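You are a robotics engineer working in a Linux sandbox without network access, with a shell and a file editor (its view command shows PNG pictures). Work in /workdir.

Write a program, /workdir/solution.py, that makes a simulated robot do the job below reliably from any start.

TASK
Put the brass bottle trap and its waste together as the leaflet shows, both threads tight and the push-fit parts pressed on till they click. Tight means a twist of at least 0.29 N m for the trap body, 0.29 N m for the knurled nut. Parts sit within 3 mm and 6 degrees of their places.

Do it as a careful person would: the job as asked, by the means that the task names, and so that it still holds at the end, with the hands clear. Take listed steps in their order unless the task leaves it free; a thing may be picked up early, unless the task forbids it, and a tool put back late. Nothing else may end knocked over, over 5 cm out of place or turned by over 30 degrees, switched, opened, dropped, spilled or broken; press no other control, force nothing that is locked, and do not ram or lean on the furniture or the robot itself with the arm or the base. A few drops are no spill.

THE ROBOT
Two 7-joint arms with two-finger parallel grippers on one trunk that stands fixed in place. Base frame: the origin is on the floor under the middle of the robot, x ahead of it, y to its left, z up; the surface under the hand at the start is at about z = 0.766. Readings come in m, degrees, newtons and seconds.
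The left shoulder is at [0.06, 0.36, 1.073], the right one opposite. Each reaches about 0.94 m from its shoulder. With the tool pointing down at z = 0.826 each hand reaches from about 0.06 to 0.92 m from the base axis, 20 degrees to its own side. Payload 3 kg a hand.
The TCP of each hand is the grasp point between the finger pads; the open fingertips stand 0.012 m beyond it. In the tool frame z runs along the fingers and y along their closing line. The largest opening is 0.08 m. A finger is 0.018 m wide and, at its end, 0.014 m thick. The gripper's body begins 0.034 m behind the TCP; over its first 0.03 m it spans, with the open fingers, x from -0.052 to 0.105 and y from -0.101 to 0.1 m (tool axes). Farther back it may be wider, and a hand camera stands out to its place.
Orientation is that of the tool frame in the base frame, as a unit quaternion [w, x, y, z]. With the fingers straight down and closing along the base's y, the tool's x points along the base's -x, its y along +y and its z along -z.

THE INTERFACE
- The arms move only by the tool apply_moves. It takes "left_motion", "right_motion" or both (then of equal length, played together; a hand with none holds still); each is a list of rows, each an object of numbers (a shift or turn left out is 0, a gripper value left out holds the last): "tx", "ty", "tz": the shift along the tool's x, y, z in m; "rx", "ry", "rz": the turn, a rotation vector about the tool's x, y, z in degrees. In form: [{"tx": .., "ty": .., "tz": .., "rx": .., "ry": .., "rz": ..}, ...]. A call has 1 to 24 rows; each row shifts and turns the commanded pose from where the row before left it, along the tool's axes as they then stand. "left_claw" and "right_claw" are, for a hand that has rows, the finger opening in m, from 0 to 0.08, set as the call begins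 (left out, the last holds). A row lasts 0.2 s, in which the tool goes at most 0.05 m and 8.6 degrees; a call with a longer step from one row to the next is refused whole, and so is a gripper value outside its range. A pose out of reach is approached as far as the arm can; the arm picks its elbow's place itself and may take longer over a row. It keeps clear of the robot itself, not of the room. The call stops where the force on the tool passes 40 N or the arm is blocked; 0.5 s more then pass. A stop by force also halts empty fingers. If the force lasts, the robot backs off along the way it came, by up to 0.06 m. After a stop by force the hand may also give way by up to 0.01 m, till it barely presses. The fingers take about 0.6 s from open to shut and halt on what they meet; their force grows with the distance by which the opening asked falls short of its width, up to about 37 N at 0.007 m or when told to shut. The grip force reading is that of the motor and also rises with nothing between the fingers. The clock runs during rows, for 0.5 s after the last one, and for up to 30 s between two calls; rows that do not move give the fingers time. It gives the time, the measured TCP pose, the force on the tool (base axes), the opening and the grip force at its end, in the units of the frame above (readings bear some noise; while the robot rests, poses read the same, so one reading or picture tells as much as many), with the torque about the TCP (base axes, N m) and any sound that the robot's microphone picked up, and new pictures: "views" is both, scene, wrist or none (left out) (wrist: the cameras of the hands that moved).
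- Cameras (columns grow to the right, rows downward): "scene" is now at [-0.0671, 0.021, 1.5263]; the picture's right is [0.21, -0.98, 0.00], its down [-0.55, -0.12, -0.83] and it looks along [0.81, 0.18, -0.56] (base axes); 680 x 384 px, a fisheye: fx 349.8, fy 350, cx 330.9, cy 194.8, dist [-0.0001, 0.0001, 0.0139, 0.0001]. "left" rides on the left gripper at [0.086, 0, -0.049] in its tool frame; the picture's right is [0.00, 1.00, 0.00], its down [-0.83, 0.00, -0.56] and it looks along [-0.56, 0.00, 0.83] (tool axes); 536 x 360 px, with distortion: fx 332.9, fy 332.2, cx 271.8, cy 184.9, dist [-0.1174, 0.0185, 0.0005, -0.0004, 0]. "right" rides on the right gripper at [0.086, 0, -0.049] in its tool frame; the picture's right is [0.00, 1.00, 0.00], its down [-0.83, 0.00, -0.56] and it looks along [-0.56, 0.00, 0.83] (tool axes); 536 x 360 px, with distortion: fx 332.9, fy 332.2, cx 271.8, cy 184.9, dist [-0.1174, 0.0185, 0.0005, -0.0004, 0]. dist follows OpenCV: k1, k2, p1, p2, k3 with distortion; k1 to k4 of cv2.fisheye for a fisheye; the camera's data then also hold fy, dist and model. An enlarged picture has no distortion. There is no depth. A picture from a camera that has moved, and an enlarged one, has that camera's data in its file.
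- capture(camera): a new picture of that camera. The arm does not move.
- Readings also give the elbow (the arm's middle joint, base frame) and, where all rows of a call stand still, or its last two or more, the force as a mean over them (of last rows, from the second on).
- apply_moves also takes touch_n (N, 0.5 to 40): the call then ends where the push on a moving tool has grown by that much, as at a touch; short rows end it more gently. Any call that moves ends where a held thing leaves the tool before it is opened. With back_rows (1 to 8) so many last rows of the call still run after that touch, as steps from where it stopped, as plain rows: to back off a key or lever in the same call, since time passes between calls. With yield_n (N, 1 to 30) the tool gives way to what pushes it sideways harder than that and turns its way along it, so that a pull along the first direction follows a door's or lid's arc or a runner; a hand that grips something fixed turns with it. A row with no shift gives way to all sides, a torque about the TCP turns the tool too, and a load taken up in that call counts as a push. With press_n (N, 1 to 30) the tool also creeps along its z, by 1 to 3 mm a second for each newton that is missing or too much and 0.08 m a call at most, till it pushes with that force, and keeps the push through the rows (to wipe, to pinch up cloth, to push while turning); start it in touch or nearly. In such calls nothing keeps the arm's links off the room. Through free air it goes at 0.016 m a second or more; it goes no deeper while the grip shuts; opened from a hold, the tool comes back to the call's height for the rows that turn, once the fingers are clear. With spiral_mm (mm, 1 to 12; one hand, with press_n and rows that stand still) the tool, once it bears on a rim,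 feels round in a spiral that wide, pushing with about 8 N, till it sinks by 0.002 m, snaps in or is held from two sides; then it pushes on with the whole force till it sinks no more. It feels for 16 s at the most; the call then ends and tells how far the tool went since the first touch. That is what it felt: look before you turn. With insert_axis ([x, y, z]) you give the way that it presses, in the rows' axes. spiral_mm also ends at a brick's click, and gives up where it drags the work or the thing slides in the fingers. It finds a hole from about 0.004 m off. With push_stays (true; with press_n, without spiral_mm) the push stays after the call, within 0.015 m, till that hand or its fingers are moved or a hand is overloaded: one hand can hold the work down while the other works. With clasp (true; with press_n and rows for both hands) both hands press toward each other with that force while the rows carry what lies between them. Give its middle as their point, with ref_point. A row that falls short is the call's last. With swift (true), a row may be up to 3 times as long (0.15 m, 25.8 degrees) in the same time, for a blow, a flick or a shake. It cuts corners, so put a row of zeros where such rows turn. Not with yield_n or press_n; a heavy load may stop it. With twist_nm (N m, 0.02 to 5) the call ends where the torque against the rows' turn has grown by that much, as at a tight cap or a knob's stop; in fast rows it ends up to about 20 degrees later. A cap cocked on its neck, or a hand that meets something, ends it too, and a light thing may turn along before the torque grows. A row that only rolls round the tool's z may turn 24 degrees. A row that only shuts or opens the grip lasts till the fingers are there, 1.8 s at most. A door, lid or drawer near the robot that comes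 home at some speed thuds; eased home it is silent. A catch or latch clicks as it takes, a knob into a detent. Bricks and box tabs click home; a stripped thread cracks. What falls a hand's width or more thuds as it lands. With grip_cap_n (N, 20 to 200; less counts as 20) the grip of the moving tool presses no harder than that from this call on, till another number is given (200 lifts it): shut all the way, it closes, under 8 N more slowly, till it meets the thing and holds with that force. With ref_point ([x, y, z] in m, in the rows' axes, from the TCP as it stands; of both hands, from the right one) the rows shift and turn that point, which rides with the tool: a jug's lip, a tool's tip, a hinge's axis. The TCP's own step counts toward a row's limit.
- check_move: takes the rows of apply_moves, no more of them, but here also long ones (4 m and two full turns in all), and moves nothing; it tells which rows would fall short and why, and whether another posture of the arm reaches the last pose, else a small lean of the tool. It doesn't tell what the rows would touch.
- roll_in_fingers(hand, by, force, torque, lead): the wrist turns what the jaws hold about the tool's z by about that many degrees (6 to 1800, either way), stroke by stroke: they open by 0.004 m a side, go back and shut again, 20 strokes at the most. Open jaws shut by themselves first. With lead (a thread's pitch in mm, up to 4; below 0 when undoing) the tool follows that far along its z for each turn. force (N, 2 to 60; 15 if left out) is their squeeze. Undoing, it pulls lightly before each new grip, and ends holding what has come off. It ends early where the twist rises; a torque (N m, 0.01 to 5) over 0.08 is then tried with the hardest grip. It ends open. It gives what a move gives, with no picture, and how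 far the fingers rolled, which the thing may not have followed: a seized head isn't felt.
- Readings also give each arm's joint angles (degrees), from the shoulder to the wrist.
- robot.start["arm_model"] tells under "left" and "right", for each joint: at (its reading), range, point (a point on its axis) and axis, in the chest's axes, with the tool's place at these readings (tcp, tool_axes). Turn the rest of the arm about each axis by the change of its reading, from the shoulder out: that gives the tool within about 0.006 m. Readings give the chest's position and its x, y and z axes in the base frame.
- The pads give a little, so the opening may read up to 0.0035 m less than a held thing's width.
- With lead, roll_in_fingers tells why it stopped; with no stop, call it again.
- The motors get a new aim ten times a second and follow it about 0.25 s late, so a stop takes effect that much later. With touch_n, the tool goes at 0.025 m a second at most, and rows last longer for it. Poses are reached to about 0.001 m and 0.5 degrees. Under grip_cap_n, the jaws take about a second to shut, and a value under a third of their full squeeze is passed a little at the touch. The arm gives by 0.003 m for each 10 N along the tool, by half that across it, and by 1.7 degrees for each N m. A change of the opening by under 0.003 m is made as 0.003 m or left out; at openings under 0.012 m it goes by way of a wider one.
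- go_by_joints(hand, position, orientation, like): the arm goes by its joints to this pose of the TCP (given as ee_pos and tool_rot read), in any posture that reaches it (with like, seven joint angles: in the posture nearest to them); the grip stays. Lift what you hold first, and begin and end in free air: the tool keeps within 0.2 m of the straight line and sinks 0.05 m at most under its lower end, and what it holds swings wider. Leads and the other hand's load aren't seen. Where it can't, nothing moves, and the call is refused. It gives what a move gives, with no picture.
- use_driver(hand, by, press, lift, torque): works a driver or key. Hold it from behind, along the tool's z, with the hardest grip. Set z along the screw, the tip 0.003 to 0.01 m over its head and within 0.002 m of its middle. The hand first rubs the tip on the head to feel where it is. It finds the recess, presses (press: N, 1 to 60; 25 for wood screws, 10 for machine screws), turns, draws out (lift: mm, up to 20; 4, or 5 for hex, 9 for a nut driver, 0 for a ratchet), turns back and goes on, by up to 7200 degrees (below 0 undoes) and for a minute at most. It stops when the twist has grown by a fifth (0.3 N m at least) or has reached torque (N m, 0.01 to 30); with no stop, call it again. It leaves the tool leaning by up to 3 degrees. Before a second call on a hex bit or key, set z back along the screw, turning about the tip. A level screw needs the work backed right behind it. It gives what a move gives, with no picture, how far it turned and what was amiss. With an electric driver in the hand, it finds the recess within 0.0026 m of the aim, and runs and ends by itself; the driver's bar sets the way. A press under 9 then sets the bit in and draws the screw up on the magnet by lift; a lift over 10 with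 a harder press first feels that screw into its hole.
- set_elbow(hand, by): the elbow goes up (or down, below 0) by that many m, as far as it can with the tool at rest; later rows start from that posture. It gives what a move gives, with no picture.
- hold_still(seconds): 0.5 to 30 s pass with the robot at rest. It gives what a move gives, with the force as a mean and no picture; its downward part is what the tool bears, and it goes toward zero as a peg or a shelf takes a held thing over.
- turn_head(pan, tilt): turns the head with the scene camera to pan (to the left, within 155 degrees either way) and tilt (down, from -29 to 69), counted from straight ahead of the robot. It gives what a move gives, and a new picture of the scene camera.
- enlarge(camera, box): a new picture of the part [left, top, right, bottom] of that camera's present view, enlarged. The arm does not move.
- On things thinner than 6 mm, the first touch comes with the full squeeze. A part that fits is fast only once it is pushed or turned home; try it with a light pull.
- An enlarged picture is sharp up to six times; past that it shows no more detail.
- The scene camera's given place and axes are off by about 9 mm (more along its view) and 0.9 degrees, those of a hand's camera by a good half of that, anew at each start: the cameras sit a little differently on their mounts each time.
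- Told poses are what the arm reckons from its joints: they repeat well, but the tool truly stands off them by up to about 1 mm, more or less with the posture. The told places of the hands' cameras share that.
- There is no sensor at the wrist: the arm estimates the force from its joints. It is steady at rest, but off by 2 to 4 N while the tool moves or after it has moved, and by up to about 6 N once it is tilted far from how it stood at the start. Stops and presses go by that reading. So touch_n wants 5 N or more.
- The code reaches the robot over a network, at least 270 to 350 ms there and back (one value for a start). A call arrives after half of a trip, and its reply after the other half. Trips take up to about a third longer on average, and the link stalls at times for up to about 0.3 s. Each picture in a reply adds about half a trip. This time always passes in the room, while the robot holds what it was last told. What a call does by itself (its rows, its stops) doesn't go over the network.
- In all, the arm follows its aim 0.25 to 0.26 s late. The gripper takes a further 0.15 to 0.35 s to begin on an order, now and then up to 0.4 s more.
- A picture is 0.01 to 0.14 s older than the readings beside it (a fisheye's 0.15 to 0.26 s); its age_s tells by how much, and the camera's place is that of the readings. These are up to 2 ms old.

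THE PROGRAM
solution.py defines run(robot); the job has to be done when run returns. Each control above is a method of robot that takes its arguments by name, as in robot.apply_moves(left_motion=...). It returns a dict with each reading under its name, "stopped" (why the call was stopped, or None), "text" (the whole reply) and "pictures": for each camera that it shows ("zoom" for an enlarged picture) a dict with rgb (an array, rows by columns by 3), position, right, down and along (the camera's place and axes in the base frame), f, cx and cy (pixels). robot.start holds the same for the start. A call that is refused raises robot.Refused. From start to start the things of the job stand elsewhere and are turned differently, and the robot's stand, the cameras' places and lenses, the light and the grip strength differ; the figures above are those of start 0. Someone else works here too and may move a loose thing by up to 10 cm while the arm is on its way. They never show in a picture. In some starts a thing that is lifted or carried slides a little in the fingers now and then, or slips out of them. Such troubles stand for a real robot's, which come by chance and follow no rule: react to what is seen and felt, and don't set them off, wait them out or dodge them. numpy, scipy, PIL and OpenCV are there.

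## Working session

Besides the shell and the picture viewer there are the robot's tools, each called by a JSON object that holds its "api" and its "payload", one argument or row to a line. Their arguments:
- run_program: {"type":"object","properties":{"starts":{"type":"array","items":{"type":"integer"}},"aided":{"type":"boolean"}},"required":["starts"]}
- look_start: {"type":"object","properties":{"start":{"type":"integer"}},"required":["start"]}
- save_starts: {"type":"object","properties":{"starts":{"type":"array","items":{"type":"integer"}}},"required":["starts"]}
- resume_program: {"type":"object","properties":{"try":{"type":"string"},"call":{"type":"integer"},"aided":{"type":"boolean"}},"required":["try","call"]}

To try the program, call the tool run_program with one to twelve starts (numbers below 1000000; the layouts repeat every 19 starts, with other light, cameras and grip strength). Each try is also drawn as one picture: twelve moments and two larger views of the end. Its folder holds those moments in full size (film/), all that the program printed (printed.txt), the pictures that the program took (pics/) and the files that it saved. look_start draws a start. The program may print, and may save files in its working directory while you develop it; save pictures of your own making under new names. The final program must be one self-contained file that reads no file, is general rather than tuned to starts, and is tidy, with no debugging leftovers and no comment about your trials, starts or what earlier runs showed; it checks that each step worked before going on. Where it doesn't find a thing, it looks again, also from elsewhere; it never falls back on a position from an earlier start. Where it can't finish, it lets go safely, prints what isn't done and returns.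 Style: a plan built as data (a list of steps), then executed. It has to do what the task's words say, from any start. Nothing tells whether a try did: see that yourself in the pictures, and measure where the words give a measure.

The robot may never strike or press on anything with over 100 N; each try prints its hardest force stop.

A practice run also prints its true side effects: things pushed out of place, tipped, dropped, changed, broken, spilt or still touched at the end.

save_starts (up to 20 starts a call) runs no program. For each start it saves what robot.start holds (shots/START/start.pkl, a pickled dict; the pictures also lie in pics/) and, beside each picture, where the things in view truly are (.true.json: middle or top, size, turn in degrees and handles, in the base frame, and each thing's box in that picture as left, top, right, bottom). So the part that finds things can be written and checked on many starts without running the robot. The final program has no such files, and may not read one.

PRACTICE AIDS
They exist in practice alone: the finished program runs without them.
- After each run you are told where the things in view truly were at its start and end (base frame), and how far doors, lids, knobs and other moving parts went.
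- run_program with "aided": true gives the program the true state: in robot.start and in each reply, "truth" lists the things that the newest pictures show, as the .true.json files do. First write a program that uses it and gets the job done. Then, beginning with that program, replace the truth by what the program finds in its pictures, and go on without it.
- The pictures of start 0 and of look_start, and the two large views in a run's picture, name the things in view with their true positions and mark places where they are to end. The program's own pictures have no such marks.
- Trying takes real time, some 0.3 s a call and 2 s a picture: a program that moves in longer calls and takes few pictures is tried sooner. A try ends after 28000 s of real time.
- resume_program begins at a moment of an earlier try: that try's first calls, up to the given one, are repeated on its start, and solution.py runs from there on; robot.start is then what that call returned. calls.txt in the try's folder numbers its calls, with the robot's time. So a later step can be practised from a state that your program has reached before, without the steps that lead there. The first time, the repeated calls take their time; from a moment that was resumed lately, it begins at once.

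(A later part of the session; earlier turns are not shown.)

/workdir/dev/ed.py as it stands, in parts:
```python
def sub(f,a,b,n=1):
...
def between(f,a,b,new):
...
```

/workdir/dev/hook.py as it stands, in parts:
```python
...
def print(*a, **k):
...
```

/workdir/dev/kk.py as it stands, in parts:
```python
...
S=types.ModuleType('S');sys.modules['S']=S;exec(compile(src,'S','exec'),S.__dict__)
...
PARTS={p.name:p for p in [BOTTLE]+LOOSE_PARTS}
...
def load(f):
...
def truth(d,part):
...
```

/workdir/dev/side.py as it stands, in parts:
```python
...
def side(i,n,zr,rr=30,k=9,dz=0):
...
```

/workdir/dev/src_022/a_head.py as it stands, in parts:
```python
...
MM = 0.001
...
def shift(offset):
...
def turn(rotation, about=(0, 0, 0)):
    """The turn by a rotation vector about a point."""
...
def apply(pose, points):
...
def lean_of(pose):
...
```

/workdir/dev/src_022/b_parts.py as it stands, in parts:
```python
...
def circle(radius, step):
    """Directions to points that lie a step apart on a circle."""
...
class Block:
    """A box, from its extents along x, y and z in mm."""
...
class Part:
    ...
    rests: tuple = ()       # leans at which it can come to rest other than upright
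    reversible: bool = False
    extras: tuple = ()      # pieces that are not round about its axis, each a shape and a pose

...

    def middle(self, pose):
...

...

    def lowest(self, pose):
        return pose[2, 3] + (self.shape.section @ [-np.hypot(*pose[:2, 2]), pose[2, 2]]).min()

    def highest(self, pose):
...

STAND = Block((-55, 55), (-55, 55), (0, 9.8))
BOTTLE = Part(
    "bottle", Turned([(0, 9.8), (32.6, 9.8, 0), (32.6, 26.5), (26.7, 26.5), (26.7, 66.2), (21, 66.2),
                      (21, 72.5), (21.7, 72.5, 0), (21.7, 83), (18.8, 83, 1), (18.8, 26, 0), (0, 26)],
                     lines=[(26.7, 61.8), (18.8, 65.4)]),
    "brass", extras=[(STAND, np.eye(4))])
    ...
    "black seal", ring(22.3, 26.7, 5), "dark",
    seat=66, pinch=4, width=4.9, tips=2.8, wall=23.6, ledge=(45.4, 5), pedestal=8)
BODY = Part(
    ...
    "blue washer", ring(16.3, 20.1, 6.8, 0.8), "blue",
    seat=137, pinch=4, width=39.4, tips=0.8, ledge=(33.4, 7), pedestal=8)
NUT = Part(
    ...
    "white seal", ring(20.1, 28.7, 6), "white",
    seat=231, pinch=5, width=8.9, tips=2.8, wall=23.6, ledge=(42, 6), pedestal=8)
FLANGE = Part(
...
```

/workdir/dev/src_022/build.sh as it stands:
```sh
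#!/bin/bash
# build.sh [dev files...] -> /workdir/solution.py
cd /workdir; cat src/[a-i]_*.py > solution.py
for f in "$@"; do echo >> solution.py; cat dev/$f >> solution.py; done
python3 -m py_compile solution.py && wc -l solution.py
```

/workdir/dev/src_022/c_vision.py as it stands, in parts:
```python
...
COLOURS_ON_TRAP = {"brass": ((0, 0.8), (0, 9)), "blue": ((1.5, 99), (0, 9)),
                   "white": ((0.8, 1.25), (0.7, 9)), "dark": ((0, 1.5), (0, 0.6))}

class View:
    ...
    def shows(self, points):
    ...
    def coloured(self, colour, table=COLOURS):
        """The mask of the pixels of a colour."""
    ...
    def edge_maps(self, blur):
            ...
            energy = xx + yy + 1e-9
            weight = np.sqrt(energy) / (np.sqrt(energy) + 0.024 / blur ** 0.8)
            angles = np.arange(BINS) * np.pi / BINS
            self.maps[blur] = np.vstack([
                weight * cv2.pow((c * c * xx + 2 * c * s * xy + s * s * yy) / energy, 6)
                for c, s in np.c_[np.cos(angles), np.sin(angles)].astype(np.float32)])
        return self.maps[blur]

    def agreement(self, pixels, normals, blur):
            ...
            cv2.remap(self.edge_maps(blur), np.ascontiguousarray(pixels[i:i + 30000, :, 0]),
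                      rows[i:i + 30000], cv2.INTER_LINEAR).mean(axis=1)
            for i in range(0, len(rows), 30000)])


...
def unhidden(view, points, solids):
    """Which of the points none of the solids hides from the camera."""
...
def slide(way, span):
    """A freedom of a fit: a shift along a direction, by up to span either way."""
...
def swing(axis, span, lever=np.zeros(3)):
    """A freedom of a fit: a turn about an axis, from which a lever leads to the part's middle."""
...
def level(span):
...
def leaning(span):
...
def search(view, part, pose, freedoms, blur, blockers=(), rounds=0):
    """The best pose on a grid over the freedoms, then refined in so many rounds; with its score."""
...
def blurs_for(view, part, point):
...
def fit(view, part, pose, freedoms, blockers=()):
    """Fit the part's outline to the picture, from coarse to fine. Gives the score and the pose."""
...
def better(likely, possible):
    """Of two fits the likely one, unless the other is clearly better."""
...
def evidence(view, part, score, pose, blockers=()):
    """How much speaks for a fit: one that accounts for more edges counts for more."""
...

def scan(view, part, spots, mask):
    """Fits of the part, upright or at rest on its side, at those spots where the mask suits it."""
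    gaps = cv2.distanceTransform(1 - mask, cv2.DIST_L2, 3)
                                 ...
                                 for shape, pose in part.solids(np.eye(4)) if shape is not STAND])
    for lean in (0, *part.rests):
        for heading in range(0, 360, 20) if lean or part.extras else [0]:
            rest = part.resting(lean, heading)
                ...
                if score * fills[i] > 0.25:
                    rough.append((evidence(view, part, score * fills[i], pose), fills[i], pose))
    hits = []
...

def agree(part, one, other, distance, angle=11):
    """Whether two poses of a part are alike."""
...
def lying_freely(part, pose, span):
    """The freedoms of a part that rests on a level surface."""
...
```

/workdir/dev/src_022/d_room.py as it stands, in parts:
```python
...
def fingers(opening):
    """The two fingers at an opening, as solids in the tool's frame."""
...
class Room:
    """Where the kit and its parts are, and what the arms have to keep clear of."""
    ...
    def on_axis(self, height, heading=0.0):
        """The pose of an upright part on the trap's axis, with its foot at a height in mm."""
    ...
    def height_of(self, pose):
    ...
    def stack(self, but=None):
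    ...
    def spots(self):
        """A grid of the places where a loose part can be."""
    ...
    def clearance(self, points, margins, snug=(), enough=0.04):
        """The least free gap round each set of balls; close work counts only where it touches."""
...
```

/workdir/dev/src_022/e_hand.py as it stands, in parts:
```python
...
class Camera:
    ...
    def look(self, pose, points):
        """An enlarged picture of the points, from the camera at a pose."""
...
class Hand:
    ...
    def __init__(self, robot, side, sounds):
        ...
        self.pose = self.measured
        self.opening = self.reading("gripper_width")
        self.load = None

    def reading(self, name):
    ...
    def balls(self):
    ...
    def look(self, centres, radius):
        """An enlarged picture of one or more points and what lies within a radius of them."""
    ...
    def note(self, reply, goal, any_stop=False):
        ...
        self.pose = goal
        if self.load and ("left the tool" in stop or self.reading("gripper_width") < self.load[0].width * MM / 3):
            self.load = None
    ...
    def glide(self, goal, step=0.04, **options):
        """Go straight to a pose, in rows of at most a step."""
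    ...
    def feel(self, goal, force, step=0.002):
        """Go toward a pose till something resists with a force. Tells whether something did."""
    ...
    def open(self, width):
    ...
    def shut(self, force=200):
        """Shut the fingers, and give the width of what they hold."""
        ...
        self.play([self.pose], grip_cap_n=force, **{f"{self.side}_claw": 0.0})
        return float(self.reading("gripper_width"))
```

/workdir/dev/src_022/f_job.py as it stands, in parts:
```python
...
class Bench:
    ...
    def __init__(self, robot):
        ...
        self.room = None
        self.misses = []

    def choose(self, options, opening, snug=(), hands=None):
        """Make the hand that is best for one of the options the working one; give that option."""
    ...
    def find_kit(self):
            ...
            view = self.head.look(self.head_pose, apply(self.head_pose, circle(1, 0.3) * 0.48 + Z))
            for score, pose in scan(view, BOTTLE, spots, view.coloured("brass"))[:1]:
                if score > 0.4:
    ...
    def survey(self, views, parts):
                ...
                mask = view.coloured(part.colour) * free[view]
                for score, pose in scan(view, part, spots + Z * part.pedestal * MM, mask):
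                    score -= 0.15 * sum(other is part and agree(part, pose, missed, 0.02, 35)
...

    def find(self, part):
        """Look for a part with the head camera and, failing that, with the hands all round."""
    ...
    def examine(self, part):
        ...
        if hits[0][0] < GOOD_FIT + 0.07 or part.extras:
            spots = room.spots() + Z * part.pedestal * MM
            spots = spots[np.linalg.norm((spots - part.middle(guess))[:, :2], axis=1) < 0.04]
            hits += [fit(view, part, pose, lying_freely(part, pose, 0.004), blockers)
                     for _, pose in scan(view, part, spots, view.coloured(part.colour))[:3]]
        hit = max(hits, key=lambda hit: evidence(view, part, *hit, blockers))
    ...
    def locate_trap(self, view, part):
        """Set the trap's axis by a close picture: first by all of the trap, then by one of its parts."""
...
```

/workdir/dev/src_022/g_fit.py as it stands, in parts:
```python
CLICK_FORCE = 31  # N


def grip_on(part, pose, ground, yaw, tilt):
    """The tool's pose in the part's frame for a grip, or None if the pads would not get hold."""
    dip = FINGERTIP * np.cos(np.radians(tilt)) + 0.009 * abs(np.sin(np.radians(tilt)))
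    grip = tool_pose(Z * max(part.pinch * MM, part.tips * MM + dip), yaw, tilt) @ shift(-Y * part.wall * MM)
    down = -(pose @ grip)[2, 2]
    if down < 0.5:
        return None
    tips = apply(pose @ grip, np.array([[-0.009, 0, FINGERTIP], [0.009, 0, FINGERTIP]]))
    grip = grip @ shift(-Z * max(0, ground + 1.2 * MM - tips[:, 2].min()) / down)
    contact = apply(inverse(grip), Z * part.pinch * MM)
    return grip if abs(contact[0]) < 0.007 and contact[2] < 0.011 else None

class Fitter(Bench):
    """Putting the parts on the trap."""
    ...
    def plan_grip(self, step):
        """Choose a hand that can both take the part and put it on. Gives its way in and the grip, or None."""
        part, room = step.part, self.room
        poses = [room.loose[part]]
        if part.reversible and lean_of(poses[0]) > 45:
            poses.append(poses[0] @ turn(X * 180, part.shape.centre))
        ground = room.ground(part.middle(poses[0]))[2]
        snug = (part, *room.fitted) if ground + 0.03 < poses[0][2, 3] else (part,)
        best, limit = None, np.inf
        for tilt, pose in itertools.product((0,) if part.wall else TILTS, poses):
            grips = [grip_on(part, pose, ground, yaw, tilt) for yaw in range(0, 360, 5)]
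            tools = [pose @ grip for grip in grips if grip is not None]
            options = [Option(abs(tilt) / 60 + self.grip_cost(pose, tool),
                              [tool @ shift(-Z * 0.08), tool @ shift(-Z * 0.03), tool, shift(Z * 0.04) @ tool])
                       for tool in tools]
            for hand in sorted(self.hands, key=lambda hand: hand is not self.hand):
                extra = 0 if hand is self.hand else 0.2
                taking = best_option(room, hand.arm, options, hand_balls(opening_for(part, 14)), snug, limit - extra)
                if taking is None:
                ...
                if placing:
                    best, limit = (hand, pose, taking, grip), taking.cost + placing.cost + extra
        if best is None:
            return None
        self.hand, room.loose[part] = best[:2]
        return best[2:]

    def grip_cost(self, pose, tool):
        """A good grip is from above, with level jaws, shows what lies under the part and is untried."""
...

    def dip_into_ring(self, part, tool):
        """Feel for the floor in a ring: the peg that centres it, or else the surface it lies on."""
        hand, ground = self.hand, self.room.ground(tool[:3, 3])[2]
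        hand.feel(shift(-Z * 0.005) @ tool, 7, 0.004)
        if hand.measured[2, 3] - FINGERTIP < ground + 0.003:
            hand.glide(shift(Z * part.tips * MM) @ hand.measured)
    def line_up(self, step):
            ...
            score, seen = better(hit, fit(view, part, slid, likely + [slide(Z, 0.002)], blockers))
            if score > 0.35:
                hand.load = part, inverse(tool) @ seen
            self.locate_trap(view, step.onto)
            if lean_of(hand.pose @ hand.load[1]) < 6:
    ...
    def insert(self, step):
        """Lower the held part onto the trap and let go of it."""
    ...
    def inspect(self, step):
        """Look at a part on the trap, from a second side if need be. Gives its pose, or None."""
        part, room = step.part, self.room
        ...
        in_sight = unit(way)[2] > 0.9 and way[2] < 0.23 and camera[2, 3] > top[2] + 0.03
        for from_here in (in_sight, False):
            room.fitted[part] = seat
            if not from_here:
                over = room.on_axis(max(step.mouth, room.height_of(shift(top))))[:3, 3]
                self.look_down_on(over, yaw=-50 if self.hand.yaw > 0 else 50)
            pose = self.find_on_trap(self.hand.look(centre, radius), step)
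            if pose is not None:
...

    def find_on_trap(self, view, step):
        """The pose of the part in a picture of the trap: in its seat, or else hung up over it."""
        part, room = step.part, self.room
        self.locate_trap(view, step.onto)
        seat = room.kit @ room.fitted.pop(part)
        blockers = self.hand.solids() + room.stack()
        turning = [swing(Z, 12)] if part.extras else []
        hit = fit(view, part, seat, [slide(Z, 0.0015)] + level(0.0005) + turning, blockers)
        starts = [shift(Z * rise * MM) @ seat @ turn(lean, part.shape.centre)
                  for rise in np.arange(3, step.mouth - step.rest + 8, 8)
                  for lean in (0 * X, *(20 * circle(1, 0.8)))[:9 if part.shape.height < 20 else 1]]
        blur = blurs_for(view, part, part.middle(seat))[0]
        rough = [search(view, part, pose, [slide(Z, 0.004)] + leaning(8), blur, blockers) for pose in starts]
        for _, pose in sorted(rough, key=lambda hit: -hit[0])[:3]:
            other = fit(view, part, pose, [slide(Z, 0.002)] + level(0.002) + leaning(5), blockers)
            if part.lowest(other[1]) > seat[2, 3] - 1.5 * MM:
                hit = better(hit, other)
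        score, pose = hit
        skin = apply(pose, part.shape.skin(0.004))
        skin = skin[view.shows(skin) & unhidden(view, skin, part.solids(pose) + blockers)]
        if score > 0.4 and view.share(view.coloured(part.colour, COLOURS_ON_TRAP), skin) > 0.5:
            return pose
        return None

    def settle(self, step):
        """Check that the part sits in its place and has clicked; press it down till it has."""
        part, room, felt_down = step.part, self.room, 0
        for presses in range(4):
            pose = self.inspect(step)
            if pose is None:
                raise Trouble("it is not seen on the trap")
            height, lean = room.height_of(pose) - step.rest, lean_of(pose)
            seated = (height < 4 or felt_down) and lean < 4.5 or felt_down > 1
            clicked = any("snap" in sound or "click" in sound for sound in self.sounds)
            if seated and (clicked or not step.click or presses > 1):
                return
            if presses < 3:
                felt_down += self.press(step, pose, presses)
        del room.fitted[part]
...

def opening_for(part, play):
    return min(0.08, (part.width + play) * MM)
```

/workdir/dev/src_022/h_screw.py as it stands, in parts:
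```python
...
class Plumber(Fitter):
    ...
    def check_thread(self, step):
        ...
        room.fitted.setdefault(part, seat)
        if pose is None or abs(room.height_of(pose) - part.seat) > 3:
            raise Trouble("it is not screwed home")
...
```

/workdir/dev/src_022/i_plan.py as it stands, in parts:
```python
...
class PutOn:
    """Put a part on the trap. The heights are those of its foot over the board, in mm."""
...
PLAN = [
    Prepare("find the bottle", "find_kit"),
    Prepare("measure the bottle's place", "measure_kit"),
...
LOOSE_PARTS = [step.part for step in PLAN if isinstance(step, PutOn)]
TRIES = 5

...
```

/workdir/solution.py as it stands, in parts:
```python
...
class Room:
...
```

```bash
cd /workdir/dev; cat > e1.py <<'E'
from ed import *
# parts
sub('b_parts.py','''    reversible: bool = False
''','''    props: tuple = ()       # for a ring: leans at which it may stay propped up after a fall
    reversible: bool = False
''')
sub('b_parts.py','''STAND = Block(''','''RING_PROPS = 12, 24, 36, 50, 65, 80
STAND = Block(''')
sub('b_parts.py','''ledge=(45.4, 5), pedestal=8)''','''ledge=(45.4, 5), pedestal=8, props=RING_PROPS)''')
sub('b_parts.py','''ledge=(33.4, 7), pedestal=8)''','''ledge=(33.4, 7), pedestal=8, props=RING_PROPS)''')
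sub('b_parts.py','''ledge=(42, 6), pedestal=8)''','''ledge=(42, 6), pedestal=8, props=RING_PROPS)''')
# vision
sub('c_vision.py','''"dark": ((0, 1.5), (0, 0.6))}''','''"dark": ((0.65, 1.5), (0, 0.65))}''')
sub('c_vision.py','''            weight = np.sqrt(energy) / (np.sqrt(energy) + 0.024 / blur ** 0.8)
''','''            weight = 255 * np.sqrt(energy) / (np.sqrt(energy) + 0.024 / blur ** 0.8)
''')
sub('c_vision.py','''                weight * cv2.pow((c * c * xx + 2 * c * s * xy + s * s * yy) / energy, 6)
''','''                cv2.convertScaleAbs(weight * cv2.pow((c * c * xx + 2 * c * s * xy + s * s * yy) / energy, 6))
''')
sub('c_vision.py','''cv2.INTER_LINEAR).mean(axis=1)
''','''cv2.INTER_LINEAR).mean(axis=1) / 255
''')
sub('c_vision.py','''def scan(view, part, spots, mask):
    """Fits of the part, upright or at rest on its side, at those spots where the mask suits it."""''','''def coverage(view, part, poses, mask, blockers):
    """For each pose, the share of the part's surface in sight that falls on the mask."""
    skin = part.shape.skin(0.003)
    skin = skin[::len(skin) // (50 if len(poses) > 1 else 500) + 1]
    points = np.vstack([apply(pose, skin) for pose in poses])
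    seen = view.shows(points) & unhidden(view, points, blockers + (part.solids(poses[0]) if len(poses) == 1 else []))
    on = view.share(mask, points[:, None]) * seen
    return on.reshape(len(poses), -1).sum(axis=1) / (seen.reshape(len(poses), -1).sum(axis=1) + 5)


def scan(view, part, spots, mask, leans):
    """Fits of the part, at rest with one of the leans, at those spots where the mask suits it."""''')
sub('c_vision.py','''    for lean in (0, *part.rests):
''','''    for lean in leans:
''')
sub('f_job.py','''scan(view, BOTTLE, spots, view.coloured("brass"))''','''scan(view, BOTTLE, spots, view.coloured("brass"), [0])''')
sub('f_job.py','''        self.misses = []
''','''        self.misses = []
        self.fallen = set()
''')
sub('f_job.py','''scan(view, part, spots + Z * part.pedestal * MM, mask):''','''self.scan_for(view, part, spots, mask):''')
sub('f_job.py','''    def find(self, part):''','''    def scan_for(self, view, part, spots, mask):
        """Fits of a loose part as it is laid out, or as it may lie after a fall."""
        if part in self.fallen:
            return scan(view, part, spots, mask, (0, *part.rests, *part.props[1::2]))
        return scan(view, part, spots + Z * part.pedestal * MM, mask, (0, *part.rests))

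    def find(self, part):''')
sub('f_job.py','''            spots = room.spots() + Z * part.pedestal * MM
''','''            spots = room.spots()
''')
sub('f_job.py','''scan(view, part, spots, view.coloured(part.colour))[:3]]''','''self.scan_for(view, part, spots, view.coloured(part.colour))[:3]]''')
between('g_fit.py','    def find_on_trap(','    def settle(','''    def find_on_trap(self, view, step):
        """The pose of the part in a picture of the trap: in its seat, or else hung up over it."""
        part, room = step.part, self.room
        self.locate_trap(view, step.onto)
        seat = room.kit @ room.fitted.pop(part)
        blockers, mask = self.hand.solids() + room.stack(), view.coloured(part.colour, COLOURS_ON_TRAP)

        def rated(score, pose):
            share = coverage(view, part, [pose], mask, blockers)[0]
            return score * min(1, share / 0.6), pose

        turning = [swing(Z, 12)] if part.extras else []
        hit = rated(*fit(view, part, seat, [slide(Z, 0.0015)] + level(0.0005) + turning, blockers))
        starts = self.perches(step, seat)
        if part.props:
            starts = [starts[i] for i in np.argsort(-coverage(view, part, starts, mask, blockers))[:30]]
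        blur = blurs_for(view, part, part.middle(seat))[0]
        rough = [rated(*search(view, part, pose, [slide(Z, 0.004)] + leaning(8), blur, blockers)) for pose in starts]
        for _, pose in sorted(rough, key=lambda hit: -hit[0])[:4]:
            score, pose = rated(*fit(view, part, pose, [slide(Z, 0.002)] + level(0.002) + leaning(5), blockers))
            hooked = part.props and room.height_of(shift(Z * part.highest(pose))) > step.mouth + 3
            if hooked or part.lowest(pose) > seat[2, 3] - 1.5 * MM:
                hit = better(hit, (score, pose))
        return hit[1] if hit[0] > 0.4 else None

    def perches(self, step, seat):
        """Poses in which a part may hang up over its seat; a ring may also hook on the rim."""
        part, bore = step.part, step.part.shape.section[:, 0].min()
        poses = [shift(Z * rise * MM) @ seat @ turn(lean, part.shape.centre)
                 for rise in np.arange(3, step.mouth - step.rest + 8, 8)
                 for lean in (0 * X, *(20 * circle(1, 0.8)))[:9 if part.shape.height < 0.02 else 1]]
        for lean, slack, heading in itertools.product(part.props, (0, 0.0035, 0.007), range(0, 360, 20)):
            out, down = bore * (1 - np.cos(np.radians(lean))) + slack, bore * np.sin(np.radians(lean))
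            poses += [self.room.on_axis(step.mouth, heading) @ shift([out, 0, -drop]) @ turn(Y * lean)
                      @ shift(-part.shape.centre) for drop in np.arange(down, -0.004, -0.004)]
        return poses

''')
E
python3 e1.py; cat > t_insp.py <<'E'
from kk import *
import sys,time
cv2.setNumThreads(1)
class H:
    def __init__(s,st): s.st=st
    def solids(s): return [(a,s.st['tool']@p) for a,p in fingers(s.st['width'])]
names=sys.argv[2].split(',')
for f in sorted(glob.glob('/workdir/runs/%s/k*_inspect.pkl'%sys.argv[1])):
    d=pickle.load(open(f,'rb'))
    if names!=['all'] and not any(n in d['part'] for n in names): continue
    d=load(f);part=PARTS[d['part']];v=d['view'];t=truth(d,part);st=d['state']
    if not hasattr(v,'grey'): continue
    b=Fitter.__new__(Fitter);b.room=Room(st['kit']);b.room.fitted={PARTS[a]:T for a,T in st['fitted'].items()};b.hand=H(st)
    step=[s for s in PLAN if isinstance(s,PutOn) and s.part is part][0]
    if abs(b.room.fitted[part][2,3]*1e3-step.rest)>1: step=PutOn(part,step.onto,part.seat+8,part.seat,part.seat)
    sc=[];S.better=lambda a,c:(sc.append((a[0],c[0])),better(a,c))[1]
    t0=time.time();T=b.find_on_trap(v,step)
    print(f[14:-12],part.name[:6],'%.1fs'%(time.time()-t0),'seat %.2f'%sc[0][0] if sc else '',' '.join('%.2f'%c for _,c in sc),'->',None if T is None else '%s lean %.0f h %.1f'%(part.middle(T)*1e3,lean_of(T),b.room.height_of(T)-step.rest),'TRUE',t and (t['centre'],t['tilt']),flush=True)
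E
(python3 t_insp.py '022*' black > /tmp/a1.txt &  python3 t_insp.py '021*' black,white,blue > /tmp/a2.txt; wait); cat /tmp/a1.txt /tmp/a2.txt
```

```text
022_start116/k0050 black  6.8s seat 0.55 0.73 0.67 0.67 0.72 -> [581.41 123.98 853.35] lean 24 h 10.1 TRUE ([0.581, 0.124, 0.854], 24)
022_start116/k0059 black  7.2s seat 0.25 0.70 0.65 -> [582.83 117.74 848.48] lean 24 h 5.2 TRUE ([0.58, 0.123, 0.855], 27)
022_start116/k0066 black  7.5s seat 0.59 0.64 0.61 0.60 0.60 -> [583.5  123.26 849.75] lean 0 h 6.3 TRUE ([0.58, 0.123, 0.855], 26)
022_start116/k0074 black  7.8s seat 0.08 0.65 0.63 0.71 0.73 -> [575.86 120.53 855.57] lean 32 h 12.4 TRUE ([0.576, 0.121, 0.855], 32)
022_start116/k0076 black  8.0s seat 0.21 0.67 0.67 0.68 0.64 -> [575.45 119.8  857.49] lean 30 h 14.3 TRUE ([0.576, 0.121, 0.855], 32)
022_start116/k0077 black  8.1s seat 0.23 0.69 0.68 0.68 0.69 -> [575.69 120.1  857.18] lean 29 h 14.0 TRUE ([0.576, 0.121, 0.855], 32)
022_start116/k0079 black  7.5s seat 0.15 0.65 0.65 0.69 0.72 -> [575.11 121.17 856.79] lean 32 h 13.7 TRUE ([0.576, 0.121, 0.855], 32)
022_start116/k0171 black  8.3s seat 0.43 0.80 0.80 0.80 0.79 -> [575.05 121.29 856.43] lean 31 h 13.3 TRUE ([0.576, 0.121, 0.855], 32)
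022_start116/k0172 black  6.9s seat 0.46 0.80 0.78 0.80 0.80 -> [575.01 121.1  856.81] lean 29 h 13.6 TRUE ([0.576, 0.121, 0.855], 32)
022_start120/k0051 black  7.7s   -> [684.21 123.5  845.86] lean 0 h 2.6 TRUE ([0.683, 0.125, 0.843], 0)
022_start121/k0050 black  7.7s seat 0.64 0.35 0.33 -> [582.41  24.12 844.69] lean 0 h 1.2 TRUE ([0.583, 0.025, 0.843], 0)
022_start122/k0057 black  8.1s   -> [633.9   75.15 845.05] lean 0 h 1.5 TRUE ([0.633, 0.075, 0.843], 0)
022_start127/k0047 black  7.4s seat 0.00 0.72 0.72 0.70 0.71 -> [595.06   3.36 835.93] lean 80 h -5.2 TRUE ([0.596, 0.002, 0.836], 82)
022_start127/k0049 black  8.2s   -> None TRUE ([0.596, 0.002, 0.836], 82)
022_start127/k0133 black  7.9s   -> None TRUE ([0.596, 0.002, 0.836], 82)
022_start127/k0134 black  8.2s   -> None TRUE ([0.596, 0.002, 0.836], 82)
022_start127/k0136 black  6.7s seat 0.04 0.77 0.75 0.70 -> [595.61   1.83 836.81] lean 80 h -4.3 TRUE ([0.596, 0.002, 0.836], 82)
022_start127/k0137 black  7.0s seat 0.05 0.77 0.75 0.77 -> [595.59   1.7  836.68] lean 80 h -4.5 TRUE ([0.596, 0.002, 0.836], 82)
022_start127/k0139 black  6.8s   -> None TRUE ([0.596, 0.002, 0.836], 82)
022_start127/k0140 black  6.3s   -> None TRUE ([0.596, 0.002, 0.836], 82)
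022_start129/k0050 black  6.2s   -> [682.57  75.83 845.4 ] lean 0 h 1.9 TRUE ([0.683, 0.075, 0.843], 0)
021_start12/k0050 black  7.5s seat 0.54 0.69 0.70 0.66 0.70 -> [684.48 124.54 851.38] lean 19 h 8.0 TRUE ([0.683, 0.125, 0.852], 17)
021_start12/k0058 black  7.4s seat 0.31 0.71 0.71 0.70 0.72 -> [683.96 122.91 851.69] lean 15 h 8.3 TRUE ([0.682, 0.125, 0.853], 19)
021_start12/k0066 black  8.0s seat 0.58 0.22 -> [685.49 124.93 845.12] lean 0 h 1.6 TRUE ([0.684, 0.125, 0.843], 0)
021_start12/k0167 blue w 6.4s seat 0.76 0.76 0.76 -> [685.75 123.66 915.93] lean 0 h 0.5 TRUE ([0.684, 0.124, 0.915], 0)
021_start12/k0308 white  5.6s seat 0.71 0.70 0.70 0.71 -> [ 686.94  124.64 1009.9 ] lean 0 h 0.9 TRUE ([0.686, 0.124, 1.009], 0)
021_start2/k0050 black  7.8s   -> [583.34 125.9  843.65] lean 0 h 1.2 TRUE ([0.583, 0.126, 0.843], 0)
021_start2/k0158 blue w 6.9s seat 0.00 0.67 0.71 0.73 0.73 -> [585.54 124.83 972.33] lean 13 h 58.0 TRUE ([0.584, 0.125, 0.975], 13)
021_start2/k0169 blue w 9.2s seat 0.43 0.44 0.42 0.44 0.42 -> [582.9  125.37 916.16] lean 0 h 1.8 TRUE ([0.584, 0.125, 0.915], 0)
021_start2/k0171 blue w 7.6s seat 0.58 0.67 0.69 0.68 -> [584.89 126.62 915.93] lean 4 h 1.5 TRUE ([0.584, 0.125, 0.915], 0)
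021_start2/k0328 white  5.8s seat 0.07 0.15 0.14 0.21 0.27 -> None TRUE ([0.549, -0.094, 0.786], 16)
021_start2/k0330 white  6.3s seat 0.00 0.16 0.18 0.13 0.18 -> None TRUE ([0.549, -0.094, 0.786], 16)
021_start2/k0354 white  5.9s seat 0.00 0.17 0.09 0.19 0.14 -> None TRUE ([0.543, -0.091, 0.787], 9)
021_start2/k0356 white  5.5s seat 0.33 0.15 0.15 0.20 0.26 -> None TRUE ([0.543, -0.091, 0.787], 9)
021_start2/k0381 white  6.4s seat 0.73 0.74 0.74 -> [ 583.09  125.86 1008.19] lean 0 h 0.2 TRUE ([0.583, 0.126, 1.009], 0)
021_start3/k0050 black  7.5s   -> [584.05 -24.13 845.93] lean 0 h 2.1 TRUE ([0.584, -0.025, 0.843], 0)
021_start3/k0156 blue w 6.9s seat 0.76 0.76 -> [583.79 -23.68 916.77] lean 0 h 1.1 TRUE ([0.583, -0.024, 0.915], 0)
021_start3/k0279 white  5.4s seat 0.65 0.25 0.28 -> [ 582.28  -24.71 1009.63] lean 0 h 0.3 TRUE ([0.583, -0.025, 1.009], 0)
021_start9/k0050 black  7.6s seat 0.71 0.33 -> [684.37  74.23 845.18] lean 0 h 1.7 TRUE ([0.683, 0.075, 0.843], 0)
021_start9/k0146 blue w 5.9s seat 0.76 0.72 -> [686.48  74.32 915.6 ] lean 0 h 0.2 TRUE ([0.684, 0.075, 0.915], 0)
021_start9/k0298 white  5.4s seat 0.72 0.73 0.73 0.72 -> [ 681.49   76.18 1009.45] lean 0 h 0.5 TRUE ([0.683, 0.075, 1.009], 0)
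```

```bash
cd /workdir/dev; cat > e2.py <<'E'
from ed import *
sub('b_parts.py','''    def lowest(self, pose):''','''    def core(self):
        """For a ring: points on the circle through the middle of its wall."""
        radius, height = (self.shape.section.min(axis=0) + self.shape.section.max(axis=0)) / 2
        return circle(1, np.pi / 18) * radius + Z * height

    def lowest(self, pose):''')
between('g_fit.py','''        turning = [swing(Z, 12)] if part.extras else []
        hit = rated(''','    def perches(','''        def possible(poses):
            if part.props:
                return room.clearance(np.array([apply(pose, part.core()) for pose in poses]), MM / 2) > 0
            return [part.lowest(pose) > seat[2, 3] - 1.5 * MM for pose in poses]

        turning = [swing(Z, 12)] if part.extras else []
        seated = rated(*fit(view, part, seat, [slide(Z, 0.0015)] + level(0.0005) + turning, blockers))
        starts = self.perches(step, seat)
        if part.props:
            starts = np.array(starts)[possible(starts)]
            starts = starts[np.argsort(-coverage(view, part, starts, mask, blockers))[:40]]
        blur = blurs_for(view, part, part.middle(seat))[0]
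        rough = [rated(*search(view, part, pose, [slide(Z, 0.004)] + leaning(8), blur, blockers)) for pose in starts]
        hung = [rated(*fit(view, part, pose, [slide(Z, 0.002)] + level(0.002) + leaning(5), blockers))
                for _, pose in unlike(part, rough, 5, 0.003, 8)]
        hung = [hit for hit in hung if possible([hit[1]])[0]]
        score, pose = better(seated, max(hung, key=lambda hit: hit[0], default=seated))
        return pose if score > 0.4 else None

''')
between('c_vision.py','''                    rough.append((evidence(''','def agree(','''                    rough.append((evidence(view, part, score * fills[i], pose), pose, fills[i]))
    hits = []
    for _, pose, fill in unlike(part, rough, 8, 0.02, 35):
        score, pose = fit(view, part, pose, lying_freely(part, pose, 0.004))
        hits.append((score * fill ** 0.5, pose))
    return sorted(hits, key=lambda hit: -evidence(view, part, *hit))


def unlike(part, hits, count, distance, angle):
    """The best few of the hits (each a score, then a pose) of which no two are alike."""
    best = []
    for hit in sorted(hits, key=lambda hit: -hit[0]):
        if len(best) < count and not any(agree(part, hit[1], other[1], distance, angle) for other in best):
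            best.append(hit)
    return best


''')
E
python3 e2.py; (python3 t_insp.py '022*' black > /tmp/a1.txt &  python3 t_insp.py '021*' black,blue > /tmp/a2.txt; wait); cat /tmp/a1.txt /tmp/a2.txt
```

```text
022_start116/k0050 black  5.5s seat 0.55 0.73 -> [581.41 123.98 853.35] lean 24 h 10.1 TRUE ([0.581, 0.124, 0.854], 24)
022_start116/k0059 black  6.4s seat 0.25 0.72 -> [579.37 122.25 855.04] lean 25 h 11.8 TRUE ([0.58, 0.123, 0.855], 27)
022_start116/k0066 black  7.1s seat 0.59 0.69 -> [578.49 121.93 856.47] lean 37 h 13.5 TRUE ([0.58, 0.123, 0.855], 26)
022_start116/k0074 black  6.8s seat 0.08 0.73 -> [575.6  120.97 856.42] lean 32 h 13.3 TRUE ([0.576, 0.121, 0.855], 32)
022_start116/k0076 black  6.2s seat 0.21 0.69 -> [575.05 119.44 858.34] lean 31 h 15.2 TRUE ([0.576, 0.121, 0.855], 32)
022_start116/k0077 black  6.8s seat 0.23 0.69 -> [575.69 120.1  857.18] lean 29 h 14.0 TRUE ([0.576, 0.121, 0.855], 32)
022_start116/k0079 black  6.3s seat 0.15 0.72 -> [575.11 121.17 856.79] lean 32 h 13.7 TRUE ([0.576, 0.121, 0.855], 32)
022_start116/k0171 black  7.1s seat 0.43 0.80 -> [575.09 121.15 856.66] lean 29 h 13.5 TRUE ([0.576, 0.121, 0.855], 32)
022_start116/k0172 black  7.0s seat 0.46 0.80 -> [574.73 120.94 857.32] lean 29 h 14.1 TRUE ([0.576, 0.121, 0.855], 32)
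022_start120/k0051 black  6.3s seat 0.68 0.68 -> [684.21 123.5  845.86] lean 0 h 2.6 TRUE ([0.683, 0.125, 0.843], 0)
022_start121/k0050 black  6.4s seat 0.64 0.64 -> [582.41  24.12 844.69] lean 0 h 1.2 TRUE ([0.583, 0.025, 0.843], 0)
022_start122/k0057 black  5.7s seat 0.68 0.67 -> [633.9   75.15 845.05] lean 0 h 1.5 TRUE ([0.633, 0.075, 0.843], 0)
022_start127/k0047 black  5.4s seat 0.00 0.72 -> [595.06   3.36 835.93] lean 80 h -5.2 TRUE ([0.596, 0.002, 0.836], 82)
022_start127/k0049 black  6.1s seat 0.19 0.66 -> [596.78   6.1  831.74] lean 82 h -9.3 TRUE ([0.596, 0.002, 0.836], 82)
022_start127/k0133 black  5.7s seat 0.25 0.67 -> [598.     3.68 832.19] lean 82 h -8.9 TRUE ([0.596, 0.002, 0.836], 82)
022_start127/k0134 black  5.3s seat 0.23 0.66 -> [597.08   3.12 833.44] lean 82 h -7.6 TRUE ([0.596, 0.002, 0.836], 82)
022_start127/k0136 black  5.2s seat 0.04 0.77 -> [595.61   1.83 836.81] lean 80 h -4.3 TRUE ([0.596, 0.002, 0.836], 82)
022_start127/k0137 black  5.0s seat 0.05 0.77 -> [595.59   1.7  836.68] lean 80 h -4.5 TRUE ([0.596, 0.002, 0.836], 82)
022_start127/k0139 black  5.2s seat 0.21 0.65 -> [595.82   2.12 835.99] lean 82 h -5.1 TRUE ([0.596, 0.002, 0.836], 82)
022_start127/k0140 black  5.0s seat 0.23 0.66 -> [596.61   2.63 834.62] lean 82 h -6.4 TRUE ([0.596, 0.002, 0.836], 82)
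022_start129/k0050 black  4.4s seat 0.70 0.28 -> [682.57  75.83 845.4 ] lean 0 h 1.9 TRUE ([0.683, 0.075, 0.843], 0)
021_start12/k0050 black  6.6s seat 0.54 0.69 -> [685.26 124.26 850.37] lean 19 h 7.0 TRUE ([0.683, 0.125, 0.852], 17)
021_start12/k0058 black  6.7s seat 0.31 0.71 -> [683.96 122.91 851.69] lean 15 h 8.3 TRUE ([0.682, 0.125, 0.853], 19)
021_start12/k0066 black  6.3s seat 0.58 0.26 -> [685.49 124.93 845.12] lean 0 h 1.6 TRUE ([0.684, 0.125, 0.843], 0)
021_start12/k0167 blue w 7.0s seat 0.76 0.76 -> [685.75 123.66 915.93] lean 0 h 0.5 TRUE ([0.684, 0.124, 0.915], 0)
021_start2/k0050 black  6.7s seat 0.60 0.61 -> [583.34 125.9  843.65] lean 0 h 1.2 TRUE ([0.583, 0.126, 0.843], 0)
021_start2/k0158 blue w 6.3s seat 0.00 0.69 -> [585.6  124.74 972.14] lean 13 h 57.8 TRUE ([0.584, 0.125, 0.975], 13)
021_start2/k0169 blue w 9.1s seat 0.43 0.47 -> [582.9  125.37 916.16] lean 0 h 1.8 TRUE ([0.584, 0.125, 0.915], 0)
021_start2/k0171 blue w 7.4s seat 0.58 0.67 -> [584.98 126.87 915.97] lean 5 h 1.6 TRUE ([0.584, 0.125, 0.915], 0)
021_start3/k0050 black  6.1s seat 0.55 0.48 -> [584.05 -24.13 845.93] lean 0 h 2.1 TRUE ([0.584, -0.025, 0.843], 0)
021_start3/k0156 blue w 6.6s seat 0.76 0.76 -> [583.79 -23.68 916.77] lean 0 h 1.1 TRUE ([0.583, -0.024, 0.915], 0)
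021_start9/k0050 black  5.7s seat 0.71 0.67 -> [684.37  74.23 845.18] lean 0 h 1.7 TRUE ([0.683, 0.075, 0.843], 0)
021_start9/k0146 blue w 5.7s seat 0.76 0.72 -> [686.48  74.32 915.6 ] lean 0 h 0.2 TRUE ([0.684, 0.075, 0.915], 0)
```

```bash
cd /workdir/dev; cat > e3.py <<'E'
from ed import *
sub('e_hand.py','''        self.opening = self.reading("gripper_width")
''','''        self.opening = self.grasped = self.reading("gripper_width")
''')
sub('e_hand.py','''self.reading("gripper_width") < self.load[0].width * MM / 3):''','''self.reading("gripper_width") < self.grasped / 3):''')
sub('e_hand.py','''        return float(self.reading("gripper_width"))
''','''        self.grasped = float(self.reading("gripper_width"))
        return self.grasped
''')
sub('g_fit.py','''CLICK_FORCE = 31  # N

''','''CLICK_FORCE = 31       # N
PINCH_BULGE = 0.5 * MM  # a ring held by its wall looks that much farther from the fingers than it is


@dataclass
class Grip:
    """A planned grip: the way in, the tool's pose in the part's frame and the fingers' opening."""
    way: Option
    tool: np.ndarray
    opening: float
    final: bool = True  # whether the part can be put on the trap in this grip

''')
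sub('g_fit.py','''Gives its way in and the grip, or None."""
        part, room = step.part, self.room
        poses = [room.loose[part]]
''','''Gives the grip, or None."""
        part, room = step.part, self.room
        poses = [room.loose[part]]
''')
sub('g_fit.py','''        snug = (part, *room.fitted) if ground + 0.03 < poses[0][2, 3] else (part,)
        best, limit = None, np.inf
''','''        on_trap = ground + 0.03 < poses[0][2, 3]
        if part.wall and (on_trap or lean_of(poses[0]) > 20):
            return None
        snug, opening = (part, *room.fitted) if on_trap else (part,), opening_for(part, 14)
        best, limit = None, np.inf
''')
sub('g_fit.py','''hand_balls(opening_for(part, 14)), snug, limit - extra)''','''hand_balls(opening), snug, limit - extra)''')
sub('g_fit.py','''                    best, limit = (hand, pose, taking, grip), taking.cost + placing.cost + extra
        if best is None:
            return None
        self.hand, room.loose[part] = best[:2]
        return best[2:]
''','''                    best, limit = (hand, pose, Grip(taking, grip, opening)), taking.cost + placing.cost + extra
        if best is None:
            return None
        self.hand, room.loose[part], grip = best
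        return grip

    def plan_pinch(self, part):
        """Choose a hand that can pinch a ring anywhere, only to move it. Gives the grip, or None."""
        room, pose, options = self.room, self.room.loose[part], []
        core = apply(pose, part.core())
        ways = unit(np.roll(core, 1, axis=0) - np.roll(core, -1, axis=0))
        for (point, way), yaw, tilt in itertools.product(zip(core[::2], ways[::2]), YAWS, (0, 25, -25)):
            tool = fingertips_at(point, yaw, tilt)
            across = abs(way @ tool[:3, 1])
            for depth in (0.002, 0) if across < 0.15 else ():
                down = shift(-Z * min(depth, point[2] - room.ground(point)[2] - 1.2 * MM)) @ tool
                cost = abs(tilt) / 25 + (core[:, 2].max() - down[2, 3] * 0 - point[2]) / 0.008 + (not depth)
                options.append(Option(cost + self.tried(down), way_in(down)))
        with suppress(Trouble):
            option = self.choose(options, 0.02, (part, *room.fitted))
            return Grip(option, inverse(pose) @ option.path[2], 0.02, final=False)
'''.replace(' - down[2, 3] * 0',''))
sub('g_fit.py','''            options = [Option(abs(tilt) / 60 + self.grip_cost(pose, tool),
                              [tool @ shift(-Z * 0.08), tool @ shift(-Z * 0.03), tool, shift(Z * 0.04) @ tool])
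                       for tool in tools]
''','''            options = [Option(abs(tilt) / 60 + grip_cost(self.hand, pose, tool) + self.tried(tool), way_in(tool))
                       for tool in tools]
''')
between('g_fit.py','    def grip_cost(','    def dip_into_ring(','''    def tried(self, tool):
        """How often the fingers have closed along that line in vain."""
        return sum(abs(tool[:3, 1] @ other[:3, 1]) > 0.85 for other in self.failed_grips)

    def close_in(self, step):
        """Bring the open hand up to the part, looking at it from afar and from near. Gives the grip."""
        part, room = step.part, self.room
        for _ in range(6):
            if part not in room.loose:
                self.find(part)
            grip = self.plan_grip(step) or (self.plan_pinch(part) if part.props else None)
            pose, hand = room.loose[part], self.hand
            if grip is None or not self.gets_to(grip.way):
                self.failed_grips += [pose @ grip.tool] if grip else []
                self.look_again_at(part)
                continue
            hand.open(grip.opening)
            seen = self.examine(part)
            if (seen is None or not agree(part, pose, seen, 0.015)
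                    or room.hand_clearance((seen @ grip.tool)[None], hand.balls(), (part, *room.fitted)) < -2 * MM):
                continue
            pose, tool = seen, seen @ grip.tool
            hand.glide(tool @ shift(-Z * (0.026 + max(0, part.highest(pose) - tool[2, 3]))))
            seen = self.examine(part)
            if seen is not None and agree(part, pose, seen, 0.004):
                return grip
            hand.glide(tool @ shift(-Z * 0.08))
        raise Trouble("no hand gets at it")

    def take(self, step):
        part, room = step.part, self.room
        grip = self.close_in(step)
        hand, tool = self.hand, room.loose[part] @ grip.tool
        self.failed_grips.append(tool)
        near = tool @ shift(-Z * np.linalg.norm((hand.pose - tool)[:3, 3]))
        hand.glide(near)
        by_wall = part.wall and grip.final
        if by_wall:
            self.dip_into_ring(part, tool)
        else:
            hand.feel(tool, 7, 0.004 if grip.final else 0.002)
        if np.linalg.norm((hand.measured - tool)[:3, 3]) > 0.003:
            hand.glide(near)
            raise Trouble("the fingers met something on their way down")
        width = hand.shut(200 if grip.final and not part.wall else 20) / MM
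        if not (part.width - 3.8 < width < part.width + 2 if grip.final else 2 < width < 13):
            hand.open(grip.opening)
            hand.glide(near)
            raise Trouble(f"the fingers shut to {width:.1f} mm")
        self.origin = part, room.loose.pop(part), tool, hand.joints
        hand.load = part, shift(Z * (hand.measured - tool)[2, 3] * bool(by_wall)) @ inverse(grip.tool)
        hand.glide(shift(Z * 0.03) @ hand.pose, 0.015)
        if not grip.final:
            self.lay_down()
            raise Trouble("it had to be laid down flat first")

    def lay_down(self):
        """Trail the pinched ring down onto a free place of the counter, so that it comes to lie flat."""
        room, hand = self.room, self.hand
        part, held = hand.load
        trail = Y * np.sign(part.middle(held)[1]) * part.shape.radius
        tilt = np.degrees(np.arcsin(-hand.pose[2, 0]))
        options = []
        for y, yaw in itertools.product(np.arange(-0.24, 0.17, 0.08), YAWS):
            spot = room.ground(apply(room.kit, np.array([-0.19, y, 0])))
            down = fingertips_at(spot + Z * 0.004, yaw, tilt) @ shift(-trail)
            crowd = sum(np.linalg.norm(other.middle(pose) - spot) < 0.12 for other, pose in room.loose.items())
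            options.append(Option(10 * crowd + np.linalg.norm(spot - hand.pose[:3, 3]) / 0.2,
                                  [shift(Z * 0.065) @ down @ shift(2 * trail), down]))
        option = self.choose(options, 0.02, hands=[hand])
        self.travel(option)
        hand.feel(option.path[1], 7, 0.004)
        hand.open(0.02)
        room.loose[part] = shift(room.ground(apply(hand.pose, trail)))
        self.fallen.add(part)
        hand.glide(shift(Z * 0.06) @ hand.pose)

''')
sub('g_fit.py','''        hand.feel(shift(-Z * 0.005) @ tool, 7, 0.004)
''','''        hand.feel(shift(Z * 0.003) @ tool, 7, 0.004)
        hand.feel(shift(-Z * 0.005) @ hand.pose @ shift(Z * 0.003), 7, 0.0015)
'''.replace('shift(-Z * 0.005) @ hand.pose @ shift(Z * 0.003)','shift(-Z * 0.005) @ tool'))
sub('g_fit.py','''class Fitter(Bench):''','''def grip_cost(hand, pose, tool):
    """A good grip is from above, with level jaws, and lets the camera see what lies under the part."""
    under = unit(apply(inverse(tool @ hand.mount) @ pose, -Z * HOVER * MM))
    return ((180 - lean_of(tool)) / 40) ** 2 + 20 * tool[2, 1] ** 2 + 1.5 * (abs(under[1]) > 0.43)


def way_in(tool):
    """The tool's poses on the way to a grip, in it and after the lift."""
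    return [tool @ shift(-Z * 0.08), tool @ shift(-Z * 0.03), tool, shift(Z * 0.04) @ tool]


def fingertips_at(point, yaw, tilt):
    """The tool's pose with the lower edges of its fingertips either side of a point."""
    return tool_pose(point, yaw, tilt) @ shift([-0.009 * np.sign(round(tilt / 10)), 0, -FINGERTIP])


class Fitter(Bench):''')
sub('g_fit.py','''            if score > 0.35:
                hand.load = part, inverse(tool) @ seen
''','''            if score > 0.35:
                hand.load = part, shift(-Y * PINCH_BULGE * bool(part.wall)) @ inverse(tool) @ seen
''')
sub('g_fit.py','''Look at a part on the trap, from a second side if need be.''','''Look at a part on the trap, from further sides if need be.''')
sub('g_fit.py','''        for from_here in (in_sight, False):
            room.fitted[part] = seat
            if not from_here:
                over = room.on_axis(max(step.mouth, room.height_of(shift(top))))[:3, 3]
                self.look_down_on(over, yaw=-50 if self.hand.yaw > 0 else 50)
''','''        for from_here in (in_sight, False):
            room.fitted[part] = seat
            if not from_here:
                over = room.on_axis(max(step.mouth, room.height_of(shift(top))))[:3, 3]
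                self.look_down_on(over, yaw=-50 if self.hand.yaw > 0 else 50)
''')
sub('g_fit.py','''Look at a part on the trap, from further sides if need be.''','''Look at a part on the trap, from a second side if need be.''')
between('g_fit.py','''            seated = (height < 4''','def opening_for(','''            seated = (height < 4 or felt_down) and lean < (10 if felt_down > 1 else 4.5)
            clicked = any("snap" in sound or "click" in sound for sound in self.sounds)
            if seated and (clicked or not step.click or presses > 1):
                return
            if presses == 3 or lean > 40:
                break
            felt_down += self.press(step, pose, presses)
        del room.fitted[part]
        room.loose[part] = pose
        raise Trouble("it does not go down to its seat")

    def press(self, step, pose, presses):
        """Press a part down with the fingertips, one on its higher side. Tells whether it is down."""
        part, room, lean = step.part, self.room, lean_of(pose)
        opening, ledge = part.ledge[0] * MM, step.rest + part.ledge[1]
        top = max(ledge, room.height_of(shift(Z * part.highest(pose)))) + 5
        low_side = heading_of(room.kit[:3, :3].T @ pose[:3, 2]) + 90 * presses * (lean < 8)
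        options = []
        for yaw, tilt in itertools.product(YAWS, (0, 15, -15, -62, -75)):
            above, down = (room.on_axis(height) @ fingertips_at(0 * Z, yaw, tilt) for height in (top, ledge + 1))
            cost = abs(tilt) / 15 + min(5, lean / 3) * abs(np.cos(np.radians(yaw - low_side)))
            options.append(Option(cost, [above @ shift(-Z * 0.04), above, down]))
        option = self.choose(options, opening, room.fitted)
        self.travel(option)
        hand, kit = self.hand, room.kit
        hand.open(opening)
        self.locate_trap(hand.look(part.middle(pose), part.shape.reach + 0.03), step.onto)
        away, above, down = (room.kit @ inverse(kit) @ tool for tool in option.path)
        hand.glide(above, 0.02)
        over_rim = top - max(ledge, step.mouth) - 2
        if lean > 8 and over_rim > 8:
            self.level_out(part, room.kit @ inverse(kit) @ pose, over_rim * MM)
        hand.glide(shift(-Z * 0.014) @ down, MM, touch_n=CLICK_FORCE if step.click else 12)
        short = (hand.measured - down)[2, 3] / MM + 1
        hand.glide(above, 0.02)
        hand.glide(away @ shift(-Z * 0.02))
        return abs(short) < 1.6

    def level_out(self, part, pose, depth):
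        """Meet the high side of a hooked part, which stands nearer to the axis, and follow it down and out."""
        hand, radius = self.hand, part.ledge[0] * MM / 2
        high = apply(pose, unit(pose[2, :3] * [1, 1, 0]) * radius + Z * part.ledge[1] * MM)
        way, end = unit(pose[:3, 2] * [1, 1, 0]), shift(-Z * depth) @ hand.pose
        hand.glide(shift(way * ((high - self.room.kit[:3, 3]) @ way + radius + 0.002)) @ hand.pose)
        if hand.glide(end, MM, touch_n=8):
            hand.glide(shift((end - hand.pose)[:3, 3] * [1, 1, 0]) @ hand.pose, MM)

    def recover(self):
        """After trouble: put down what is held where it came from, and let go."""
        hand, room = self.hand, self.room
        if hand.load:
            part, pose, tool, joints = self.origin
            self.gets_to(Option(0, [shift(Z * 0.04) @ tool], joints))
            hand.feel(shift(Z * ((tool - hand.pose)[2, 3] - 0.003)) @ hand.pose, 7)
            room.loose[part] = hand.pose @ inverse(tool) @ pose
        elif self.origin and self.origin[0] not in (*room.loose, *room.fitted):
            part, pose, tool, _ = self.origin
            self.fallen.add(part)
            if not hand.opening and np.linalg.norm((hand.pose - tool)[:3, 3]) < 0.04:
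                room.loose[part] = pose
        if not hand.opening:
            hand.open(min(0.08, hand.reading("gripper_width") + 0.01))
            hand.glide(hand.pose @ shift(-Z * 0.05), 0.02, touch_n=12)


''')
sub('h_screw.py','''        if pose is None or abs(room.height_of(pose) - part.seat) > 3:''','''        if pose is None or room.height_of(pose) > part.seat + 2.5:''')
sub('i_plan.py','TRIES = 5','TRIES = 7')
E
python3 e3.py; cd ..; src/build.sh hook.py; python3 -m pyflakes solution.py 2>/dev/null | head; grep -n "def fingertips_at" -A3 src/g_fit.py; python3 - <<'E'
import sys; sys.path.insert(0,'/workdir/dev')
from kk import *
for t in (25,-25):
    T=fingertips_at(0*Z,30,t); print(np.degrees(np.arcsin(-T[2,0])), apply(T,np.array([[.009,0,.012],[-.009,0,.012]]))*1e3)
E
```

```text
1928 solution.py
38:def fingertips_at(point, yaw, tilt):
39-    """The tool's pose with the lower edges of its fingertips either side of a point."""
40-    return tool_pose(point, yaw, tilt) @ shift([-0.009 * np.sign(round(tilt / 10)), 0, -FINGERTIP])
41-
25.0 [[ 0.    0.    0.  ]
 [14.13  8.16  7.61]]
-24.999999999999993 [[-14.13  -8.16   7.61]
 [  0.     0.     0.  ]]
```

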